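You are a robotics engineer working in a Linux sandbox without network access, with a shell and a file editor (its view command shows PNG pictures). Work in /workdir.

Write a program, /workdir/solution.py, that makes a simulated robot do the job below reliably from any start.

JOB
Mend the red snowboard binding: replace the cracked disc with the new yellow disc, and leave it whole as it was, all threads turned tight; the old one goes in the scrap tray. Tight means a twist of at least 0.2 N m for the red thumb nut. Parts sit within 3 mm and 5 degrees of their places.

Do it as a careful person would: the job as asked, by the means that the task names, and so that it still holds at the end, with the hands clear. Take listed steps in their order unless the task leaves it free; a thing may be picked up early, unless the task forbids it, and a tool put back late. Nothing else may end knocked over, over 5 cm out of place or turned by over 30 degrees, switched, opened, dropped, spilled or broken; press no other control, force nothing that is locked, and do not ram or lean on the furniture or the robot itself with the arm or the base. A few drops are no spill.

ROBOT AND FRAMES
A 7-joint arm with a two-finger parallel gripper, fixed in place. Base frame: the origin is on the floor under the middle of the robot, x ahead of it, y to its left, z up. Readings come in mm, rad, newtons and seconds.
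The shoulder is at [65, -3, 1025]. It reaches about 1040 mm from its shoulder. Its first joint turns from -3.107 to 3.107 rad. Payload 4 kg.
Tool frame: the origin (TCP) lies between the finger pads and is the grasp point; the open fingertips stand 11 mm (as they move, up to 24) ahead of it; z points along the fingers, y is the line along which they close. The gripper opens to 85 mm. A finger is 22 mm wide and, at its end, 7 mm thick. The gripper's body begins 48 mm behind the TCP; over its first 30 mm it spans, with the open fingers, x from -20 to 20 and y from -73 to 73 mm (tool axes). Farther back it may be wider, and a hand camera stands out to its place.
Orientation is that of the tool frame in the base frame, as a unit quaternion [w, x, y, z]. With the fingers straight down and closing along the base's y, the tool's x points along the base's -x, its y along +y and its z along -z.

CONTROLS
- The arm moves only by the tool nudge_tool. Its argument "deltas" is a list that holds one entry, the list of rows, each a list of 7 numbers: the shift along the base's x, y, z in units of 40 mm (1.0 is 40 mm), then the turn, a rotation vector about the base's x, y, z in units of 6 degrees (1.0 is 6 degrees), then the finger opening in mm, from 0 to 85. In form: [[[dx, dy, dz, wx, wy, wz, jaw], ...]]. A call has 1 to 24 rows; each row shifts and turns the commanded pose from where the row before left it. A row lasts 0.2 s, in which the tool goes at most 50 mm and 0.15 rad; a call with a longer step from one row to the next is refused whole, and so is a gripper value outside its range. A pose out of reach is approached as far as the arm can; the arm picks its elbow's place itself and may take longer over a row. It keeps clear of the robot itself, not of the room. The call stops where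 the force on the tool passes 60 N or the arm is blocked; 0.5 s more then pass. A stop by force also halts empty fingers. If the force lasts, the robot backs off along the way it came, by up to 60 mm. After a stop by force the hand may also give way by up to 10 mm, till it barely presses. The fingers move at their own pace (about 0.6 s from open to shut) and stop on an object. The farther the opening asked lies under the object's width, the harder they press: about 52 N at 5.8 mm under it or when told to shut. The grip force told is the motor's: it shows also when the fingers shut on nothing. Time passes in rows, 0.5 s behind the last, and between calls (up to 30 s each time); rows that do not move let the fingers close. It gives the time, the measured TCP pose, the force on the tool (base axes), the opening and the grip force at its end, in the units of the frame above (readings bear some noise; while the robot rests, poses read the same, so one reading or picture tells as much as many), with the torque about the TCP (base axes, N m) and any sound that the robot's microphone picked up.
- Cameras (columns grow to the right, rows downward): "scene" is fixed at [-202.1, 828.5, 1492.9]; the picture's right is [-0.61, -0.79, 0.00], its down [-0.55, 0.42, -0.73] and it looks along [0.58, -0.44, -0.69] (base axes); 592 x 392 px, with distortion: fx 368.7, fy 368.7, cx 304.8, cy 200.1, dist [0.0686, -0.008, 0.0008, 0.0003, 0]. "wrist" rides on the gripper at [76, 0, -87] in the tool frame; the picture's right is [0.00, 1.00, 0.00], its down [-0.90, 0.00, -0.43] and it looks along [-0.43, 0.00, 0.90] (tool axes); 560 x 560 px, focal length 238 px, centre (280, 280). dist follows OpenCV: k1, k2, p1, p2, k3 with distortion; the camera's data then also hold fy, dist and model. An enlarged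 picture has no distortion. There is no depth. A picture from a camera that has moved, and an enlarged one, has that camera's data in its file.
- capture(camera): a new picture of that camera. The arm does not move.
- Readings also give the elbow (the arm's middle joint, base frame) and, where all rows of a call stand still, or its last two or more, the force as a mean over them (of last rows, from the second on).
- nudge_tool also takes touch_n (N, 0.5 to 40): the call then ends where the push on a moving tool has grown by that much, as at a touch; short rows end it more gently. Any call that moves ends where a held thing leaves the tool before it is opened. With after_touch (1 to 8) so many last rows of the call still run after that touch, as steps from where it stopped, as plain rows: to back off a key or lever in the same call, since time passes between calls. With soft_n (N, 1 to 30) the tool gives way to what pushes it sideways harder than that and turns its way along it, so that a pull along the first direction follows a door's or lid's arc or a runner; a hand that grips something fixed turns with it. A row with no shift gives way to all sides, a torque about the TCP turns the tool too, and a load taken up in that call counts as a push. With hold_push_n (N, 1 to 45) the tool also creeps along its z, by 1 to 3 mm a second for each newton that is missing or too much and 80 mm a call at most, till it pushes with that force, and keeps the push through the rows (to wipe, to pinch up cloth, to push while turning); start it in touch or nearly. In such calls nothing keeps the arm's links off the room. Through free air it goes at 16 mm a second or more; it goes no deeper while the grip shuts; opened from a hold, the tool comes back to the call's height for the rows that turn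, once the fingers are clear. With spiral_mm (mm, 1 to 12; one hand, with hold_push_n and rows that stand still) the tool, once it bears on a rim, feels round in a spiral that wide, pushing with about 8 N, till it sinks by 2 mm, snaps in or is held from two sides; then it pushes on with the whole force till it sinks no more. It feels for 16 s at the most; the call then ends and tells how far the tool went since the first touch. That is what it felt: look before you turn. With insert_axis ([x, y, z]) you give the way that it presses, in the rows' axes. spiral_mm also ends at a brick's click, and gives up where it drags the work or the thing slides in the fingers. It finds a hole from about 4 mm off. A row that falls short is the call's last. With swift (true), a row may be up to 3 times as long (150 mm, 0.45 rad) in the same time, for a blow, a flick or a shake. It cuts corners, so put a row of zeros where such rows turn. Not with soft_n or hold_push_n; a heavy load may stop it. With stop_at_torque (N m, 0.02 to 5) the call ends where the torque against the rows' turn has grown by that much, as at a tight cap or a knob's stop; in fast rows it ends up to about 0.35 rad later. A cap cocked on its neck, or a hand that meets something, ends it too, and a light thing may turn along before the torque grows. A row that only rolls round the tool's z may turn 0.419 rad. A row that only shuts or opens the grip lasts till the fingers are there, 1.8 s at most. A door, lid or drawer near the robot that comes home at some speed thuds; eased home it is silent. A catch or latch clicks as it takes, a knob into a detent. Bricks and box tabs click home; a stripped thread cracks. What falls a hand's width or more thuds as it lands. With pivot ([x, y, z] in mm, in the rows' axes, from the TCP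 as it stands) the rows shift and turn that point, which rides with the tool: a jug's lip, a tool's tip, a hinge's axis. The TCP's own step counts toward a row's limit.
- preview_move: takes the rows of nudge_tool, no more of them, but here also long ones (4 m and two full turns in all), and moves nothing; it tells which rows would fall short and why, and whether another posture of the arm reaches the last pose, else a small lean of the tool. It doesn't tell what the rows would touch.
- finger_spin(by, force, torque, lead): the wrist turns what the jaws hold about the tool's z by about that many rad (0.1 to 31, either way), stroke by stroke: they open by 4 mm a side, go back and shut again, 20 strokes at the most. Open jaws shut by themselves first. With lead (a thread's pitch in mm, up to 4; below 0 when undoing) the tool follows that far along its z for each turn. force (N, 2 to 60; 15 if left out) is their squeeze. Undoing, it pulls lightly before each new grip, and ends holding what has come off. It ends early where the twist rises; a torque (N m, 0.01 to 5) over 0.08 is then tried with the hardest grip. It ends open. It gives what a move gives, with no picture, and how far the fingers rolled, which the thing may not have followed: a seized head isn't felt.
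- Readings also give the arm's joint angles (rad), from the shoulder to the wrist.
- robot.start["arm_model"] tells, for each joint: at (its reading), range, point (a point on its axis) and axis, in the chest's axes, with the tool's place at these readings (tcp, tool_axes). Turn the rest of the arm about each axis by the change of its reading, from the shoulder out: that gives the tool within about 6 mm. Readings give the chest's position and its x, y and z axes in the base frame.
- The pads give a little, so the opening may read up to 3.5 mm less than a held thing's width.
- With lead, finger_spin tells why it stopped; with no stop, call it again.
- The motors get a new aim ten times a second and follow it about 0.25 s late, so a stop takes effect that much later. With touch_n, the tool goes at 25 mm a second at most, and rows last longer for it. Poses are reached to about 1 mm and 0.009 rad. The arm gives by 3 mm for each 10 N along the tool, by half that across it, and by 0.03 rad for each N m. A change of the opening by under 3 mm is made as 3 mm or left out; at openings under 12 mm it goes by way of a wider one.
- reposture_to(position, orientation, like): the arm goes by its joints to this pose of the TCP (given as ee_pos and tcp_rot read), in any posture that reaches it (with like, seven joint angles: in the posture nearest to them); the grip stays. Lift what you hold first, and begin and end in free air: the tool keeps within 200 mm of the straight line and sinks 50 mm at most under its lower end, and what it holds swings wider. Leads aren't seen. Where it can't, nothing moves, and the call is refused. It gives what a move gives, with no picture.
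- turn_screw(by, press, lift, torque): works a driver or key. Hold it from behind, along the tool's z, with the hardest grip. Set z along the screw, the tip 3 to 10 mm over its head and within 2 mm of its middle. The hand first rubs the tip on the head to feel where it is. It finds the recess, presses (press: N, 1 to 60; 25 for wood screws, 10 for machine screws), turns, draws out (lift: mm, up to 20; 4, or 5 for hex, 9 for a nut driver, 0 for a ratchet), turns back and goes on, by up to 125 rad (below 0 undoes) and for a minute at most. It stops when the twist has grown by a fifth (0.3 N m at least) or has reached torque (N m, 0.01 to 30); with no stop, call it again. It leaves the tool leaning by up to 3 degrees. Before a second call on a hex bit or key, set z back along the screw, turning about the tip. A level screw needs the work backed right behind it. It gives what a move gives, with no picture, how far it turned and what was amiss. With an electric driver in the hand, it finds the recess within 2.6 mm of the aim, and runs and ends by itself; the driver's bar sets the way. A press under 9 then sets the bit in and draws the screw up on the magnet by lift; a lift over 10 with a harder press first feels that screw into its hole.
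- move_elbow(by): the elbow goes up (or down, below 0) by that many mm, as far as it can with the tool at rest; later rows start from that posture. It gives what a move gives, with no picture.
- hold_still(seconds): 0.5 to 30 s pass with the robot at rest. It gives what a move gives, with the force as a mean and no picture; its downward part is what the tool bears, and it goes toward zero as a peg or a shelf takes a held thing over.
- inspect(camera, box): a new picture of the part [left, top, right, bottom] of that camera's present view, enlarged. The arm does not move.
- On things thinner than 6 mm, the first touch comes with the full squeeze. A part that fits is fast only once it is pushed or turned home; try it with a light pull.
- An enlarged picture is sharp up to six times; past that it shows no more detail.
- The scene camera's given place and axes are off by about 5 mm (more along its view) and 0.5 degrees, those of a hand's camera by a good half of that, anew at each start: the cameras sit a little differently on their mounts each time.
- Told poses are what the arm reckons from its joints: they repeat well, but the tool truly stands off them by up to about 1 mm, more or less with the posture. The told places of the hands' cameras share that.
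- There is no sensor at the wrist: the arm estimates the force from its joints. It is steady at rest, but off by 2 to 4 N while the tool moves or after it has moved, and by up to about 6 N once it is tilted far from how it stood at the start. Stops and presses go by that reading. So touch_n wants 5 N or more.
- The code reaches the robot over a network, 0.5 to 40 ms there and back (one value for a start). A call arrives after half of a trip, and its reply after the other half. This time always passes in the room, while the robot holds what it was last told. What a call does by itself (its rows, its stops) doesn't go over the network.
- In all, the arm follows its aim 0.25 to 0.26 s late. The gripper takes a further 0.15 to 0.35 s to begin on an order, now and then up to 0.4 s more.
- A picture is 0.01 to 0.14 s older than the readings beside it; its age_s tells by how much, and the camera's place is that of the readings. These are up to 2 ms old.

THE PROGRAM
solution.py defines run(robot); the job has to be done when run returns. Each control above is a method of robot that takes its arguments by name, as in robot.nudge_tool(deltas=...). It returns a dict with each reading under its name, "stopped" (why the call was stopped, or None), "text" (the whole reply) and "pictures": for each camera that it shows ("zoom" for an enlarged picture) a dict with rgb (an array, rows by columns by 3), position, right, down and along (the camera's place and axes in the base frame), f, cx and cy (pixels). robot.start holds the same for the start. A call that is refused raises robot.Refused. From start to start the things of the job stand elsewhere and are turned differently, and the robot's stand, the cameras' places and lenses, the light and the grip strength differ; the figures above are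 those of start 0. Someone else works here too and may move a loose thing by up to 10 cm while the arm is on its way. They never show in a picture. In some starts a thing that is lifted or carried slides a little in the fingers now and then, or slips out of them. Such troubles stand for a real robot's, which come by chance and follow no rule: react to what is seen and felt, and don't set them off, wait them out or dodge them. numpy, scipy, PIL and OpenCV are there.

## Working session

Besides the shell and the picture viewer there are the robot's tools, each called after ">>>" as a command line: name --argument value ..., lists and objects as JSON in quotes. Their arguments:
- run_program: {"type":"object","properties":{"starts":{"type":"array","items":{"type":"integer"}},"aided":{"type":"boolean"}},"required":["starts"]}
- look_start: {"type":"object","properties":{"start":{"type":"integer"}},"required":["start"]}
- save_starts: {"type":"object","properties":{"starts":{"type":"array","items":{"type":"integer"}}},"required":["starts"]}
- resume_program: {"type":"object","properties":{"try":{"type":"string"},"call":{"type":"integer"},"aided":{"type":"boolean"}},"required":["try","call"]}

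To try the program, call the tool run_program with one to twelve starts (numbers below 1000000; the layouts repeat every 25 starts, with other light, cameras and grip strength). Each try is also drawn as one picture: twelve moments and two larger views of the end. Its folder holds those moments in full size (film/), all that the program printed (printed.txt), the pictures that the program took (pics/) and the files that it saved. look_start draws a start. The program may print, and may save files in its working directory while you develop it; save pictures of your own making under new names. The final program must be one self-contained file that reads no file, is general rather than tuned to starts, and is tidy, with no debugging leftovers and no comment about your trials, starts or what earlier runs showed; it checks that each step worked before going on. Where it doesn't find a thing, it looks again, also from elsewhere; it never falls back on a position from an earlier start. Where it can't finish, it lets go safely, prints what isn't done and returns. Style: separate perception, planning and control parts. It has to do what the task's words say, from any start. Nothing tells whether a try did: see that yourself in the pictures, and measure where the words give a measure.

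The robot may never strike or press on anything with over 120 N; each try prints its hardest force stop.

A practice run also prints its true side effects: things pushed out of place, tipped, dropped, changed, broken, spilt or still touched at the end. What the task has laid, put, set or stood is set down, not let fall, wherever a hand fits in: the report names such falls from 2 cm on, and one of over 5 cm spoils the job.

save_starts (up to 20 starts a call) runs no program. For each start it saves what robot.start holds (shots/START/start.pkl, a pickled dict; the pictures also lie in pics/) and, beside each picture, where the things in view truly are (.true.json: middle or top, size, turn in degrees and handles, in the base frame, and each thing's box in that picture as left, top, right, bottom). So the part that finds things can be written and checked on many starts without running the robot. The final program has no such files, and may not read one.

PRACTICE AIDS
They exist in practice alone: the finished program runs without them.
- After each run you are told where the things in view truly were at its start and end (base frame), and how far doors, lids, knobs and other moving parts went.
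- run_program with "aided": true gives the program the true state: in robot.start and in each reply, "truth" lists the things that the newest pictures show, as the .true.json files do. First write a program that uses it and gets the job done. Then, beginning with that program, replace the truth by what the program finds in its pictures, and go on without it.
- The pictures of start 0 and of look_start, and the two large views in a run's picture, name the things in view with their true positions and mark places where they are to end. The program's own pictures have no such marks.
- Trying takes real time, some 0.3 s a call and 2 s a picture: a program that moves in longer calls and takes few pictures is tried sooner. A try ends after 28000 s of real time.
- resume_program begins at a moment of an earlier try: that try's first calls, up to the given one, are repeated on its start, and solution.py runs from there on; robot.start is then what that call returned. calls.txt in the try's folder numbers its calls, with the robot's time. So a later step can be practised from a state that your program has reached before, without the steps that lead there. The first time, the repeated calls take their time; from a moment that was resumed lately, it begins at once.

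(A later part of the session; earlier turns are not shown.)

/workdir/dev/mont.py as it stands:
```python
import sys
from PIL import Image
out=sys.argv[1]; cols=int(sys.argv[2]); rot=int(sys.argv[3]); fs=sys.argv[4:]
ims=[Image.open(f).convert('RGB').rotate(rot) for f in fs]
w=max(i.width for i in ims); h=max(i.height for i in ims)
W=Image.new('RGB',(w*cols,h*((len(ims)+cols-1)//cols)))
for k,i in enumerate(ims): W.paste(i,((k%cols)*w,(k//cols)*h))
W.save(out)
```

>>> run_program --starts '[0,11,6,5]' --aided true

```text
start 0: the program ran to its end; ended at 162 s after 136 calls; force stops 0; side effects: bind red nut1 is still touched; picture: runs/016_start0/film.png
truly, at the start (base frame, mm): red baseplate middle [452.0, 353.0, 788.0], turned -45.0 degrees; yellow disc middle [465.0, 607.0, 748.0], turned -120.0 degrees; red-striped footbed middle [452.0, 353.0, 792.0], turned -45.0 degrees; red highback middle [497.0, 398.0, 849.0], turned -45.0 degrees; red strap middle [424.0, 325.0, 829.0], turned -45.0 degrees; cracked disc middle [449.0, 350.0, 781.0], turned -45.0 degrees; bind scrap top [113.0, 580.0, 744.0], turned -45.0 degrees; scrap tray middle [113.0, 580.0, 752.0], turned -45.0 degrees
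truly, at the end (base frame, mm): red baseplate middle [452.0, 353.0, 788.0], turned -45.0 degrees; yellow disc middle [465.0, 607.0, 748.0], turned -120.0 degrees; red thumb nut middle [431.0, 332.0, 794.0], turned -93.0 degrees; red thumb nut middle [467.0, 368.0, 794.0], turned -107.0 degrees; red-striped footbed middle [357.0, 448.0, 786.0], turned -45.0 degrees; red highback middle [542.0, 218.0, 800.0], turned -49.0 degrees; red strap middle [612.0, 286.0, 811.0], turned -45.0 degrees; cracked disc middle [449.0, 350.0, 781.0], turned -45.0 degrees; bind scrap top [113.0, 580.0, 744.0], turned -45.0 degrees; blue thumb nut middle [693.0, 141.0, 794.0], turned -45.0 degrees; blue-striped footbed middle [678.0, 127.0, 792.0], turned -45.0 degrees; blue baseplate middle [678.0, 127.0, 788.0], turned -45.0 degrees; green disc middle [675.0, 124.0, 781.0], turned -45.0 degrees; blue strap middle [651.0, 99.0, 829.0], turned -45.0 degrees; blue highback middle [723.0, 172.0, 849.0], turned -45.0 degrees; leaflet middle [618.0, 708.0, 873.0], turned -47.0 degrees
 
    T red thumb nut [25.5 -0.  22. ] yaw -45.0 tilt 0 [789.0, 799.0]
    T blue thumb nut [  24.7 -320.3   22. ] yaw -45.0 tilt 0 [789.0, 799.0]
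  tz 10 [-0.26, -0.1, 0.0, 0.12, 0.01, -0.13]
    T red thumb nut [25.5 -0.  22. ] yaw -45.0 tilt 0 [789.0, 799.0]
    T blue thumb nut [  24.7 -320.3   22. ] yaw -45.0 tilt 0 [789.0, 799.0]
  tz 20 [0.1, -0.02, -0.05]
    T red thumb nut [25.5 -0.  22. ] yaw -45.0 tilt 0 [789.0, 799.0]
    T blue thumb nut [  24.7 -320.3   22. ] yaw -45.0 tilt 0 [789.0, 799.0]
[125] fspin p=[-24.7   0.1  42.9] l=[0.1 0.2] f=5.3 F=[-0.4 -0.8  0.2] T=[0.15, -0.05, -0.1] w=37.4 g=0.1 fingers rolled: 2.967 | strokes: 4 | stopped: the twist at the wrist rose to the torque asked for
6, -0.093, 1.63, 0.082, 0.803, 0.082]
elbow: [279.2, 167.0, 1343.0]
chest position: [0.0, 0.4, 1024.9]
chest axes: [[1.0, 0.0, 0.0], [0.0, 1.0, 0.0], [0.0, 0.0, 1.0]]
fingers rolled: 2.967
strokes: 4
stopped: the twist at the wrist rose to the torque asked for
    T red thumb nut [25.5 -0.  22. ] yaw -45.0 tilt 0 [789.0, 799.0]
    T blue thumb nut [  24.7 -320.3   22. ] yaw -45.0 tilt 0 [789.0, 799.0]
[136] nut shut p=[25.  -0.3 43.2] l=[-0.2  0. ] f=99.7 F=[1.1 0.6 1.3] T=[-0.23, -0.04, 0.1] w=24.8 g=51.7 
    T red thumb nut [25.5 -0.  22. ] yaw -45.0 tilt 0 [789.0, 799.0]
    T blue thumb nut [  24.7 -320.3   22. ] yaw -45.0 tilt 0 [789.0, 799.0]
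  tz 20 [-0.14, 0.02, 0.05]
    T red thumb nut [25.5 -0.  22. ] yaw 15.0 tilt 0 [789.0, 799.0]
    T blue thumb nut [  24.7 -320.3   22. ] yaw -45.0 tilt 0 [789.0, 799.0]
  tz -10 [0.0, -0.04, 0.01, 0.03, 0.01, 0.2]
    T red thumb nut [25.5 -0.  22. ] yaw -44.0 tilt 0 [789.0, 799.0]
    T blue thumb nut [  24.7 -320.3   22. ] yaw -45.0 tilt 0 [789.0, 799.0]
  tz -10 [0.33, 0.2, 0.27, 0.43, 0.41, 0.44]
    T red thumb nut [25.5 -0.  22. ] yaw -92.0 tilt 0 [789.0, 799.0]
    T blue thumb nut [  24.7 -320.3   22. ] yaw -45.0 tilt 0 [789.0, 799.0]
  tz -10 [0.46, 0.34, 0.21, 0.17, 0.6, 0.53]
    T red thumb nut [25.5 -0.  22. ] yaw -106.0 tilt 0 [789.0, 799.0]
    T blue thumb nut [  24.7 -320.3   22. ] yaw -45.0 tilt 0 [789.0, 799.0]
  tz -10 [0.06, 0.09, 0.7, 0.39, 0.2, 0.33]
    T red thumb nut [25.5 -0.  22. ] yaw -107.0 tilt 0 [789.0, 799.0]
    T blue thumb nut [  24.7 -320.3   22. ] yaw -45.0 tilt 0 [789.0, 799.0]
  tz -10 [0.56, 0.19, -0.14, 0.58, 0.24, 0.33]
    T red thumb nut [25.5 -0.  22. ] yaw -107.0 tilt 0 [789.0, 799.0]
    T blue thumb nut [  24.7 -320.3   22. ] yaw -45.0 tilt 0 [789.0, 799.0]

start 11: the program ran to its end; ended at 82 s after 69 calls; force stops 0; side effects: none; picture: runs/016_start11/film.png
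truly, at the start (base frame, mm): red baseplate middle [452.0, 494.0, 788.0], turned -45.0 degrees; yellow disc middle [259.0, 832.0, 748.0], turned 171.0 degrees; red-striped footbed middle [452.0, 495.0, 792.0], turned -45.0 degrees; red highback middle [497.0, 540.0, 849.0], turned -45.0 degrees; red strap middle [424.0, 467.0, 829.0], turned -45.0 degrees; cracked disc middle [449.0, 492.0, 781.0], turned -45.0 degrees; bind scrap top [113.0, 721.0, 744.0], turned -45.0 degrees; scrap tray middle [113.0, 721.0, 752.0], turned -45.0 degrees
truly, at the end (base frame, mm): red baseplate middle [452.0, 494.0, 788.0], turned -45.0 degrees; yellow disc middle [259.0, 832.0, 748.0], turned 171.0 degrees; red-striped footbed middle [452.0, 495.0, 792.0], turned -45.0 degrees; red highback middle [497.0, 540.0, 849.0], turned -45.0 degrees; red strap middle [611.0, 428.0, 811.0], turned -45.0 degrees; cracked disc middle [449.0, 492.0, 781.0], turned -45.0 degrees; bind scrap top [113.0, 721.0, 744.0], turned -45.0 degrees; blue highback middle [723.0, 314.0, 849.0], turned -45.0 degrees; blue strap middle [650.0, 241.0, 829.0], turned -45.0 degrees; blue-striped footbed middle [678.0, 268.0, 792.0], turned -45.0 degrees; blue baseplate middle [678.0, 268.0, 788.0], turned -45.0 degrees; green disc middle [675.0, 265.0, 781.0], turned -45.0 degrees; leaflet middle [670.0, 795.0, 873.0], turned -59.0 degrees
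case 11 [-622.3  -72.1  252.8]
[23] far p=[ 62.9 348.1  87. ] l=[ 18.6 -30.1] f=31.5 F=[1.1 0.  0.9] T=[0.04, 0.2, 0.21] w=85.2 g=0.0 
[33] strap shut p=[-34.8   0.1  89.8] l=[-0.   0.1] f=89.8 F=[ 0.6 -0.9  1.4] T=[0.09, 0.08, 0.06] w=43.5 g=46.7 
[35] strap pulled p=[-35.   -0.2 108.1] l=[-0.   0.1] f=89.8 F=[ 0.3 -0.4 -1.5] T=[0.01, -0.08, 0.12] w=43.5 g=46.8 heard: pop
[42] strap down p=[  69.9 -159.7   71.5] l=[0.1 0. ] f=89.8 F=[-1.  -0.6  1.5] T=[0.13, -0.05, 0.09] w=43.5 g=46.6 stopped in row 5: the force on the tool changed by as much as was asked; the commanded pose now lies on the ro
[53] hb shut p=[ 88.3 -34.  112.4] l=[22.6 -5.9] f=59.2 F=[-7.4  0.7  0.9] T=[0.11, -0.28, 0.98] w=9.6 g=47.0 
[56] soft p=[ 90.4 -35.  112.6] l=[23.6 -1.9] f=66.5 F=[-3.9  1.6  0.3] T=[0.05, -0.15, 0.05] w=7.5 g=46.7 
 allow a turn about the tool's z of: [4.363, -1.745]
chest position: [-0.0, -0.1, 1024.8]
chest axes: [[1.0, 0.0, 0.0], [0.0, 1.0, 0.0001], [0.0, -0.0001, 1.0]]
[57] rest p=[ 90.4 -35.  112.6] l=[23.6 -1.9] f=66.4 F=[-4.2  1.3  0.1] T=[0.07, -0.18, 0.07] w=7.5 g=47.3 
grip [[0.394, 0.918, 0.032, 90.439], [0.837, -0.373, 0.4, -35.002], [0.379, -0.131, -0.916, 112.6]] rel [ 0.5 -0.3  0.4] [ 4.9 -1.  -8.6]
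[59] highback pulled p=[ 89.7 -33.4 131.5] l=[23.1 -1.5] f=66.5 F=[ 0.4  1.3 -0.8] T=[-0.16, 0.18, 0.02] w=7.2 g=46.8 heard: pop
    T red highback [67.9  1.4 98. ] yaw -45.0 tilt 1 [810.0, 930.0]
[65] touch p=[ 90.9 -35.  113.3] l=[23.5 -1.9] f=66.5 F=[-1.4  0.7  5.4] T=[-0.01, -0.11, 0.24] w=7.2 g=46.7 
[68] press p=[ 90.9 -35.3 111.9] l=[23.6 -2.3] f=66.9 F=[-10.7  -1.8  33.8] T=[-0.02, 0.37, 0.16] w=7.5 g=46.5 heard: snap
    T red highback [69.3 -0.  77. ] yaw -45.0 tilt 1 [789.0, 909.0]
[72] highback pulled p=[ 90.6 -34.9 112.3] l=[23.3 -1.1] f=66.2 F=[ -0.2   1.2 -11.2] T=[-0.17, -0.41, 0.02] w=7.5 g=46.6 
[76] touch p=[ 90.4 -35.  112.3] l=[23.  -1.7] f=66.5 F=[-1.6 -1.6  3.1] T=[-0.47, 0.24, 0.38] w=7.2 g=46.9 stops so far: 1
[78] press p=[ 90.4 -35.1 112.1] l=[23.6 -2.4] f=66.9 F=[-13.8  -3.2  32.6] T=[-0.25, 0.49, 0.38] w=7.2 g=46.6 stops so far: 1
    T red highback [68.6  0.7 77. ] yaw -45.0 tilt 0 [790.0, 909.0]

start 6: the program ran to its end; ended at 88 s after 70 calls; force stops 0; side effects: none; picture: runs/016_start6/film.png
truly, at the start (base frame, mm): red baseplate middle [487.0, 459.0, 788.0], turned -45.0 degrees; yellow disc middle [380.0, 792.0, 748.0], turned -98.0 degrees; red-striped footbed middle [487.0, 459.0, 792.0], turned -45.0 degrees; red highback middle [532.0, 504.0, 849.0], turned -45.0 degrees; red strap middle [460.0, 431.0, 829.0], turned -45.0 degrees; cracked disc middle [484.0, 456.0, 781.0], turned -45.0 degrees; bind scrap top [204.0, 701.0, 744.0], turned 140.0 degrees
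truly, at the end (base frame, mm): red baseplate middle [487.0, 459.0, 788.0], turned -45.0 degrees; yellow disc middle [380.0, 792.0, 748.0], turned -98.0 degrees; red-striped footbed middle [487.0, 459.0, 792.0], turned -45.0 degrees; red highback middle [600.0, 562.0, 791.0], turned -58.0 degrees; red strap middle [646.0, 392.0, 811.0], turned -45.0 degrees; cracked disc middle [484.0, 456.0, 781.0], turned -45.0 degrees; bind scrap top [204.0, 701.0, 744.0], turned 140.0 degrees; blue highback middle [759.0, 278.0, 849.0], turned -45.0 degrees; blue strap middle [686.0, 205.0, 829.0], turned -45.0 degrees; blue-striped footbed middle [714.0, 233.0, 792.0], turned -45.0 degrees; blue baseplate middle [713.0, 233.0, 788.0], turned -45.0 degrees; green disc middle [711.0, 230.0, 781.0], turned -45.0 degrees; leaflet middle [648.0, 815.0, 873.0], turned -52.0 degrees
 0.01, -0.11] w=43.5 g=50.5 heard: pop
[44] strap down p=[  70.1 -159.7   71.9] l=[-0.1 -0. ] f=90.0 F=[-0.8 -0.1 -1.5] T=[0.17, -0.16, 0.11] w=43.5 g=50.8 stopped in row 5: the force on the tool changed by as much as was asked; the commanded pose now lies on the ro
[55] hb shut p=[ 91.9 -28.5 117. ] l=[29.2 -6.3] f=63.6 F=[-4.9 -0.1  2.6] T=[-0.1, -0.41, 0.83] w=11.5 g=51.0 
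[58] soft p=[ 93.5 -29.7 116.9] l=[30.5 -2.2] f=71.4 F=[ 4.3  0.5 -0.2] T=[-0.16, -0.35, 0.63] w=8.8 g=50.4 out of reach, approached as far as the arm can: row 12 (row 12: joint 4 at its end (1 is at the shoulder); sho
w a turn about the tool's z of: [4.363, -1.571]
chest position: [0.0, 0.2, 1024.8]
chest axes: [[1.0, 0.0, -0.0001], [0.0, 1.0, -0.0001], [0.0001, 0.0001, 1.0]]
[59] rest p=[ 93.5 -29.7 116.9] l=[30.6 -2.1] f=71.4 F=[ 6.   0.6 -0.1] T=[-0.21, -0.3, 0.64] w=8.8 g=50.6 
grip [[0.309, 0.95, 0.035, 93.48], [0.813, -0.283, 0.509, -29.698], [0.494, -0.129, -0.86, 116.9]] rel [ 0.  -0.5 -0.1] [ 5.3 -0.2 -8.6]
[62] highback pulled p=[ 92.3 -29.  131.9] l=[30.3 -2.5] f=70.6 F=[-0.6 -0.5 -0.8] T=[-0.15, -0.15, -0.02] w=8.8 g=50.9 out of reach, approached as far as the arm can: row 7 (row 7: joint 4 at its end (1 is at the shoulder); short | heard: pop
    T red highback [67.9  1.4 95. ] yaw -47.0 tilt 0 [807.0, 927.0]
[68] touch p=[ 92.1 -28.4 131.2] l=[30.5 -2.5] f=70.6 F=[-1.1  2.2  1.3] T=[-0.3, 0.01, 0.24] w=8.8 g=50.7 stopped in row 4: the force on the tool changed by as much as was asked; the commanded pose now lies on the ro
[73] spiral p=[ 99.1 -28.2 112.9] l=[30.6 -4.4] f=67.2 F=[-0.7  0.8  1.5] T=[0.18, -0.13, -0.06] w=8.3 g=51.1 out of reach, approached as far as the arm can: row 5 (row 5: joint 4 at its end (1 is at the shoulder); short | the tool went since the first touch: [4.1, 5.3, -18.1]
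[75] press p=[101.8 -27.2 102.7] l=[30.6 -5. ] f=66.8 F=[ 5.3  3.6 18.2] T=[-0.25, 0.3, -0.16] w=8.3 g=50.8 
    T red highback [81.3  9.2 71. ] yaw -50.0 tilt 6 [777.0, 908.0]
[78] highback pulled p=[100.2 -29.3 115.7] l=[31. -4.] f=67.9 F=[1.6 3.4 0.3] T=[0.1, 0.11, -0.05] w=8.3 g=51.3 
[83] touch p=[ 94.5 -29.5 116.5] l=[30.  -3.8] f=68.1 F=[-2.7  1.3 -1.1] T=[-0.09, -0.3, -0.15] w=8.3 g=50.5 stopped in row 6: the force on the tool changed by as much as was asked; the commanded pose now lies on the ro
[85] press p=[ 97.2 -28.3 115.1] l=[29.6 -3.9] f=68.5 F=[ 5.2  1.9 27.7] T=[-0.74, 0.64, -0.02] w=8.3 g=50.6 
    T red highback [75.   7.1 82. ] yaw -48.0 tilt 4 [790.0, 919.0]

start 5: the program ran to its end; ended at 97 s after 71 calls; force stops 0; side effects: none; picture: runs/016_start5/film.png
truly, at the start (base frame, mm): red baseplate middle [381.0, 494.0, 788.0], turned -45.0 degrees; yellow disc middle [213.0, 836.0, 748.0], turned 109.0 degrees; red-striped footbed middle [381.0, 495.0, 792.0], turned -45.0 degrees; red highback middle [426.0, 540.0, 849.0], turned -45.0 degrees; red strap middle [353.0, 467.0, 829.0], turned -45.0 degrees; cracked disc middle [378.0, 492.0, 781.0], turned -45.0 degrees; bind scrap top [42.0, 721.0, 744.0], turned -45.0 degrees; blue strap middle [580.0, 241.0, 829.0], turned -45.0 degrees; blue-striped footbed middle [608.0, 268.0, 792.0], turned -45.0 degrees; blue highback middle [653.0, 313.0, 849.0], turned -45.0 degrees; green disc middle [605.0, 265.0, 781.0], turned -45.0 degrees; blue baseplate middle [607.0, 268.0, 788.0], turned -45.0 degrees
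truly, at the end (base frame, mm): red baseplate middle [381.0, 494.0, 788.0], turned -45.0 degrees; yellow disc middle [213.0, 836.0, 748.0], turned 109.0 degrees; red-striped footbed middle [381.0, 495.0, 792.0], turned -45.0 degrees; red highback middle [494.0, 601.0, 778.0], turned -148.0 degrees; red strap middle [540.0, 428.0, 811.0], turned -45.0 degrees; cracked disc middle [378.0, 492.0, 781.0], turned -45.0 degrees; bind scrap top [42.0, 721.0, 744.0], turned -45.0 degrees; blue highback middle [653.0, 313.0, 849.0], turned -45.0 degrees; blue strap middle [580.0, 241.0, 829.0], turned -45.0 degrees; blue-striped footbed middle [608.0, 268.0, 792.0], turned -45.0 degrees; blue baseplate middle [607.0, 268.0, 788.0], turned -45.0 degrees; green disc middle [605.0, 265.0, 781.0], turned -45.0 degrees; leaflet middle [492.0, 891.0, 873.0], turned -50.0 degrees
wn p=[  71.1 -160.2   77.1] l=[-0.1  0.2] f=89.9 F=[-1.4 -2.4  2.6] T=[0.19, -0.19, 0.03] w=43.6 g=60.9 stopped in row 4: the force on the tool changed by as much as was asked; the commanded pose now lies on the ro
[52] hb shut p=[ 84.6 -40.7 101. ] l=[15.5 -4.8] f=53.5 F=[-0.8 -0.8  4.7] T=[-0.01, 0.03, 1.12] w=6.8 g=59.5 
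[56] soft p=[ 84.5 -40.8 101. ] l=[15.5 -4.8] f=53.5 F=[-1.1 -0.6  4.5] T=[0.05, 0.02, 1.15] w=6.8 g=60.1 
1]
joints allow a turn about the tool's z of: [4.363, -2.618]
chest position: [0.1, 0.1, 1024.9]
chest axes: [[1.0, 0.0, 0.0], [0.0, 1.0, 0.0], [0.0, 0.0, 1.0]]
[57] rest p=[ 84.5 -40.8 101. ] l=[15.5 -4.8] f=53.5 F=[-1.1 -0.5  4.4] T=[0.02, 0.04, 1.18] w=6.8 g=60.2 
grip [[0.583, 0.808, 0.083, 84.499], [0.768, -0.582, 0.266, -40.8], [0.264, -0.091, -0.96, 101.0]] rel [-0.7 -0.6  0.4] [ 0.3  0.2 -1.8]
[59] highback pulled p=[ 85.9 -41.4 120.5] l=[15.5 -5.2] f=51.9 F=[-0.1 -0.9  0.3] T=[0.01, -0.08, 0.05] w=6.0 g=58.9 heard: pop
    T red highback [72.8  0.7 97. ] yaw -49.0 tilt 2 [808.0, 930.0]
[64] touch p=[ 85.3 -40.7 116.7] l=[16.1 -5.1] f=51.9 F=[-2.1 -2.1  1.6] T=[0.4, -0.24, -0.06] w=6.0 g=59.2 stopped in row 4: the force on the tool changed by as much as was asked; the commanded pose now lies on the ro
[73] spiral p=[ 82.7 -35.4 100.4] l=[16.3 -4.4] f=52.7 F=[-1.5  0.1  2.5] T=[0.02, -0.16, -0.03] w=6.0 g=58.8 the tool went since the first touch: [-6.0, 2.3, -15.9] | stopped in row 5: it sank and bears again, or is held from two sides; the commanded pose is now the measured o
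[75] press p=[ 83.9 -35.5 100. ] l=[16.4 -4.2] f=53.0 F=[-8.6 -3.  34.8] T=[0.11, 0.78, 0.14] w=6.0 g=59.0 
    T red highback [70.   7.8 77. ] yaw -49.0 tilt 2 [788.0, 910.0]
[79] highback pulled p=[ 83.4 -40.4 118.8] l=[15.  -5.1] f=53.4 F=[-0.1 -0.1  1.5] T=[-0.23, 0.03, -0.07] w=6.0 g=58.8 
[83] touch p=[ 85.4 -40.6 116.2] l=[15.7 -5. ] f=53.2 F=[-0.3 -0.1  2.6] T=[-0.08, 0.01, -0.02] w=6.0 g=59.2 stopped in row 4: the force on the tool changed by as much as was asked; the commanded pose now lies on the ro
[91] spiral p=[ 89.7 -40.6 110.3] l=[15.3 -2.2] f=53.9 F=[-0.1 -1.   0.6] T=[0.06, 0.01, 0.04] w=6.0 g=58.5 the tool went since the first touch: [3.1, 2.7, -6.1] | stopped in row 5: it sank and bears again, or is held from two sides; the commanded pose is now the measured o
[93] press p=[ 91.9 -41.1 108.9] l=[15.2 -1.1] f=54.0 F=[-0.5 -2.2 32.1] T=[-0.18, 1.52, 0.2] w=6.0 g=59.0 
    T red highback [76.4  0.  91. ] yaw -49.0 tilt 3 [801.0, 924.0]
```

```bash
cd /workdir; ls -l --time-style=full-iso runs/016_*/{solution.py,printed.txt} | cut -c30-; grep -A4 "hb shut" runs/016_start0/printed.txt | cut -c1-200; grep -E "^grip|highback|strap" runs/016_start0/printed.txt | cut -c1-170;  grep -E "strap" runs/016_start5/printed.txt | cut -c1-170; python3 dev/mont.py pics/m.png 3 0 runs/016_start11/{sv0,sv1,hb_heldz}.png runs/016_start5/{strap_heldz,hb_helds,far0}.png
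```

```text
7 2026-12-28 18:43:51.064599887 +0000 runs/016_start0/printed.txt
1 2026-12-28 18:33:59.972439656 +0000 runs/016_start0/solution.py
8 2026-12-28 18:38:43.868588660 +0000 runs/016_start11/printed.txt
1 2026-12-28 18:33:53.791325515 +0000 runs/016_start11/solution.py
3 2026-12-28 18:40:17.612592086 +0000 runs/016_start5/printed.txt
1 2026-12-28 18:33:59.856914683 +0000 runs/016_start5/solution.py
1 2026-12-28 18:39:24.628590149 +0000 runs/016_start6/printed.txt
1 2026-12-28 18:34:00.667751295 +0000 runs/016_start6/solution.py
[45] hb shut p=[ 88.3 -36.1 112.5] l=[22.5 -6.2] f=58.8 F=[-2.2 -2.2  1.1] T=[0.01, -0.07, 1.24] w=7.2 g=51.3 
[49] soft p=[ 89.3 -36.7 112.6] l=[23.4 -4.7] f=62.0 F=[ 0.6 -1.2  0.2] T=[-0.08, 0.06, 0.24] w=6.1 g=50.2 
9]
joints allow a turn about the tool's z of: [4.887, -2.269]
chest position: [0.0, 0.4, 1024.9]
[26] strap shut p=[-34.9  -0.5  89.8] l=[-0.1  0.1] f=90.1 F=[-0.4  0.8  0.8] T=[-0.33, -0.24, 0.05] w=43.6 g=51.8 
[28] strap pulled p=[-34.2  -0.2 108.3] l=[-0.1  0.1] f=90.1 F=[-0.8 -0.9  0.4] T=[0.08, -0.16, -0.2] w=43.6 g=51.5 heard: pop
[34] strap down p=[  71.3 -160.9   71.6] l=[-0.1 -0. ] f=90.0 F=[-1.8 -0.4  0.7] T=[-0.11, -0.16, -0.08] w=43.6 g=50.9 stopped in row 5: the force on the tool changed by 
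grip [[0.453, 0.888, 0.079, 89.308], [0.803, -0.445, 0.397, -36.699], [0.388, -0.117, -0.914, 112.6]] rel [-1.4 -0.4 -0.3] [ 2.5  0.1 -4.8]
[51] highback pulled p=[ 88.6 -37.1 130.7] l=[23.7 -4.8] f=62.0 F=[-0.4 -0.1 -0.6] T=[-0.04, -0.08, -0.05] w=6.1 g=50.3 heard: pop
    T red highback [67.9 -0.  98. ] yaw -45.0 tilt 0 [810.0, 929.0]
[59] highback down p=[ -64.3 -196.4   81.5] l=[23.7 -4.8] f=61.8 F=[-1.6 -0.3  1.5] T=[-0.08, -0.21, -0.01] w=5.8 g=50.3 stopped in row 4: the force on the tool changed b
[33] strap shut p=[-34.3  -0.5  89.9] l=[-0.1  0.2] f=90.0 F=[-1.  -1.   3.5] T=[0.04, -0.14, 0.02] w=43.6 g=60.7 
[35] strap pulled p=[-34.5  -0.6 108.2] l=[-0.   0.1] f=90.0 F=[-0.4 -2.9  0.1] T=[0.34, 0.03, -0.24] w=43.6 g=61.4 heard: pop
[41] strap down p=[  71.1 -160.2   77.1] l=[-0.1  0.2] f=89.9 F=[-1.4 -2.4  2.6] T=[0.19, -0.19, 0.03] w=43.6 g=60.9 stopped in row 4: the force on the tool changed by as
```

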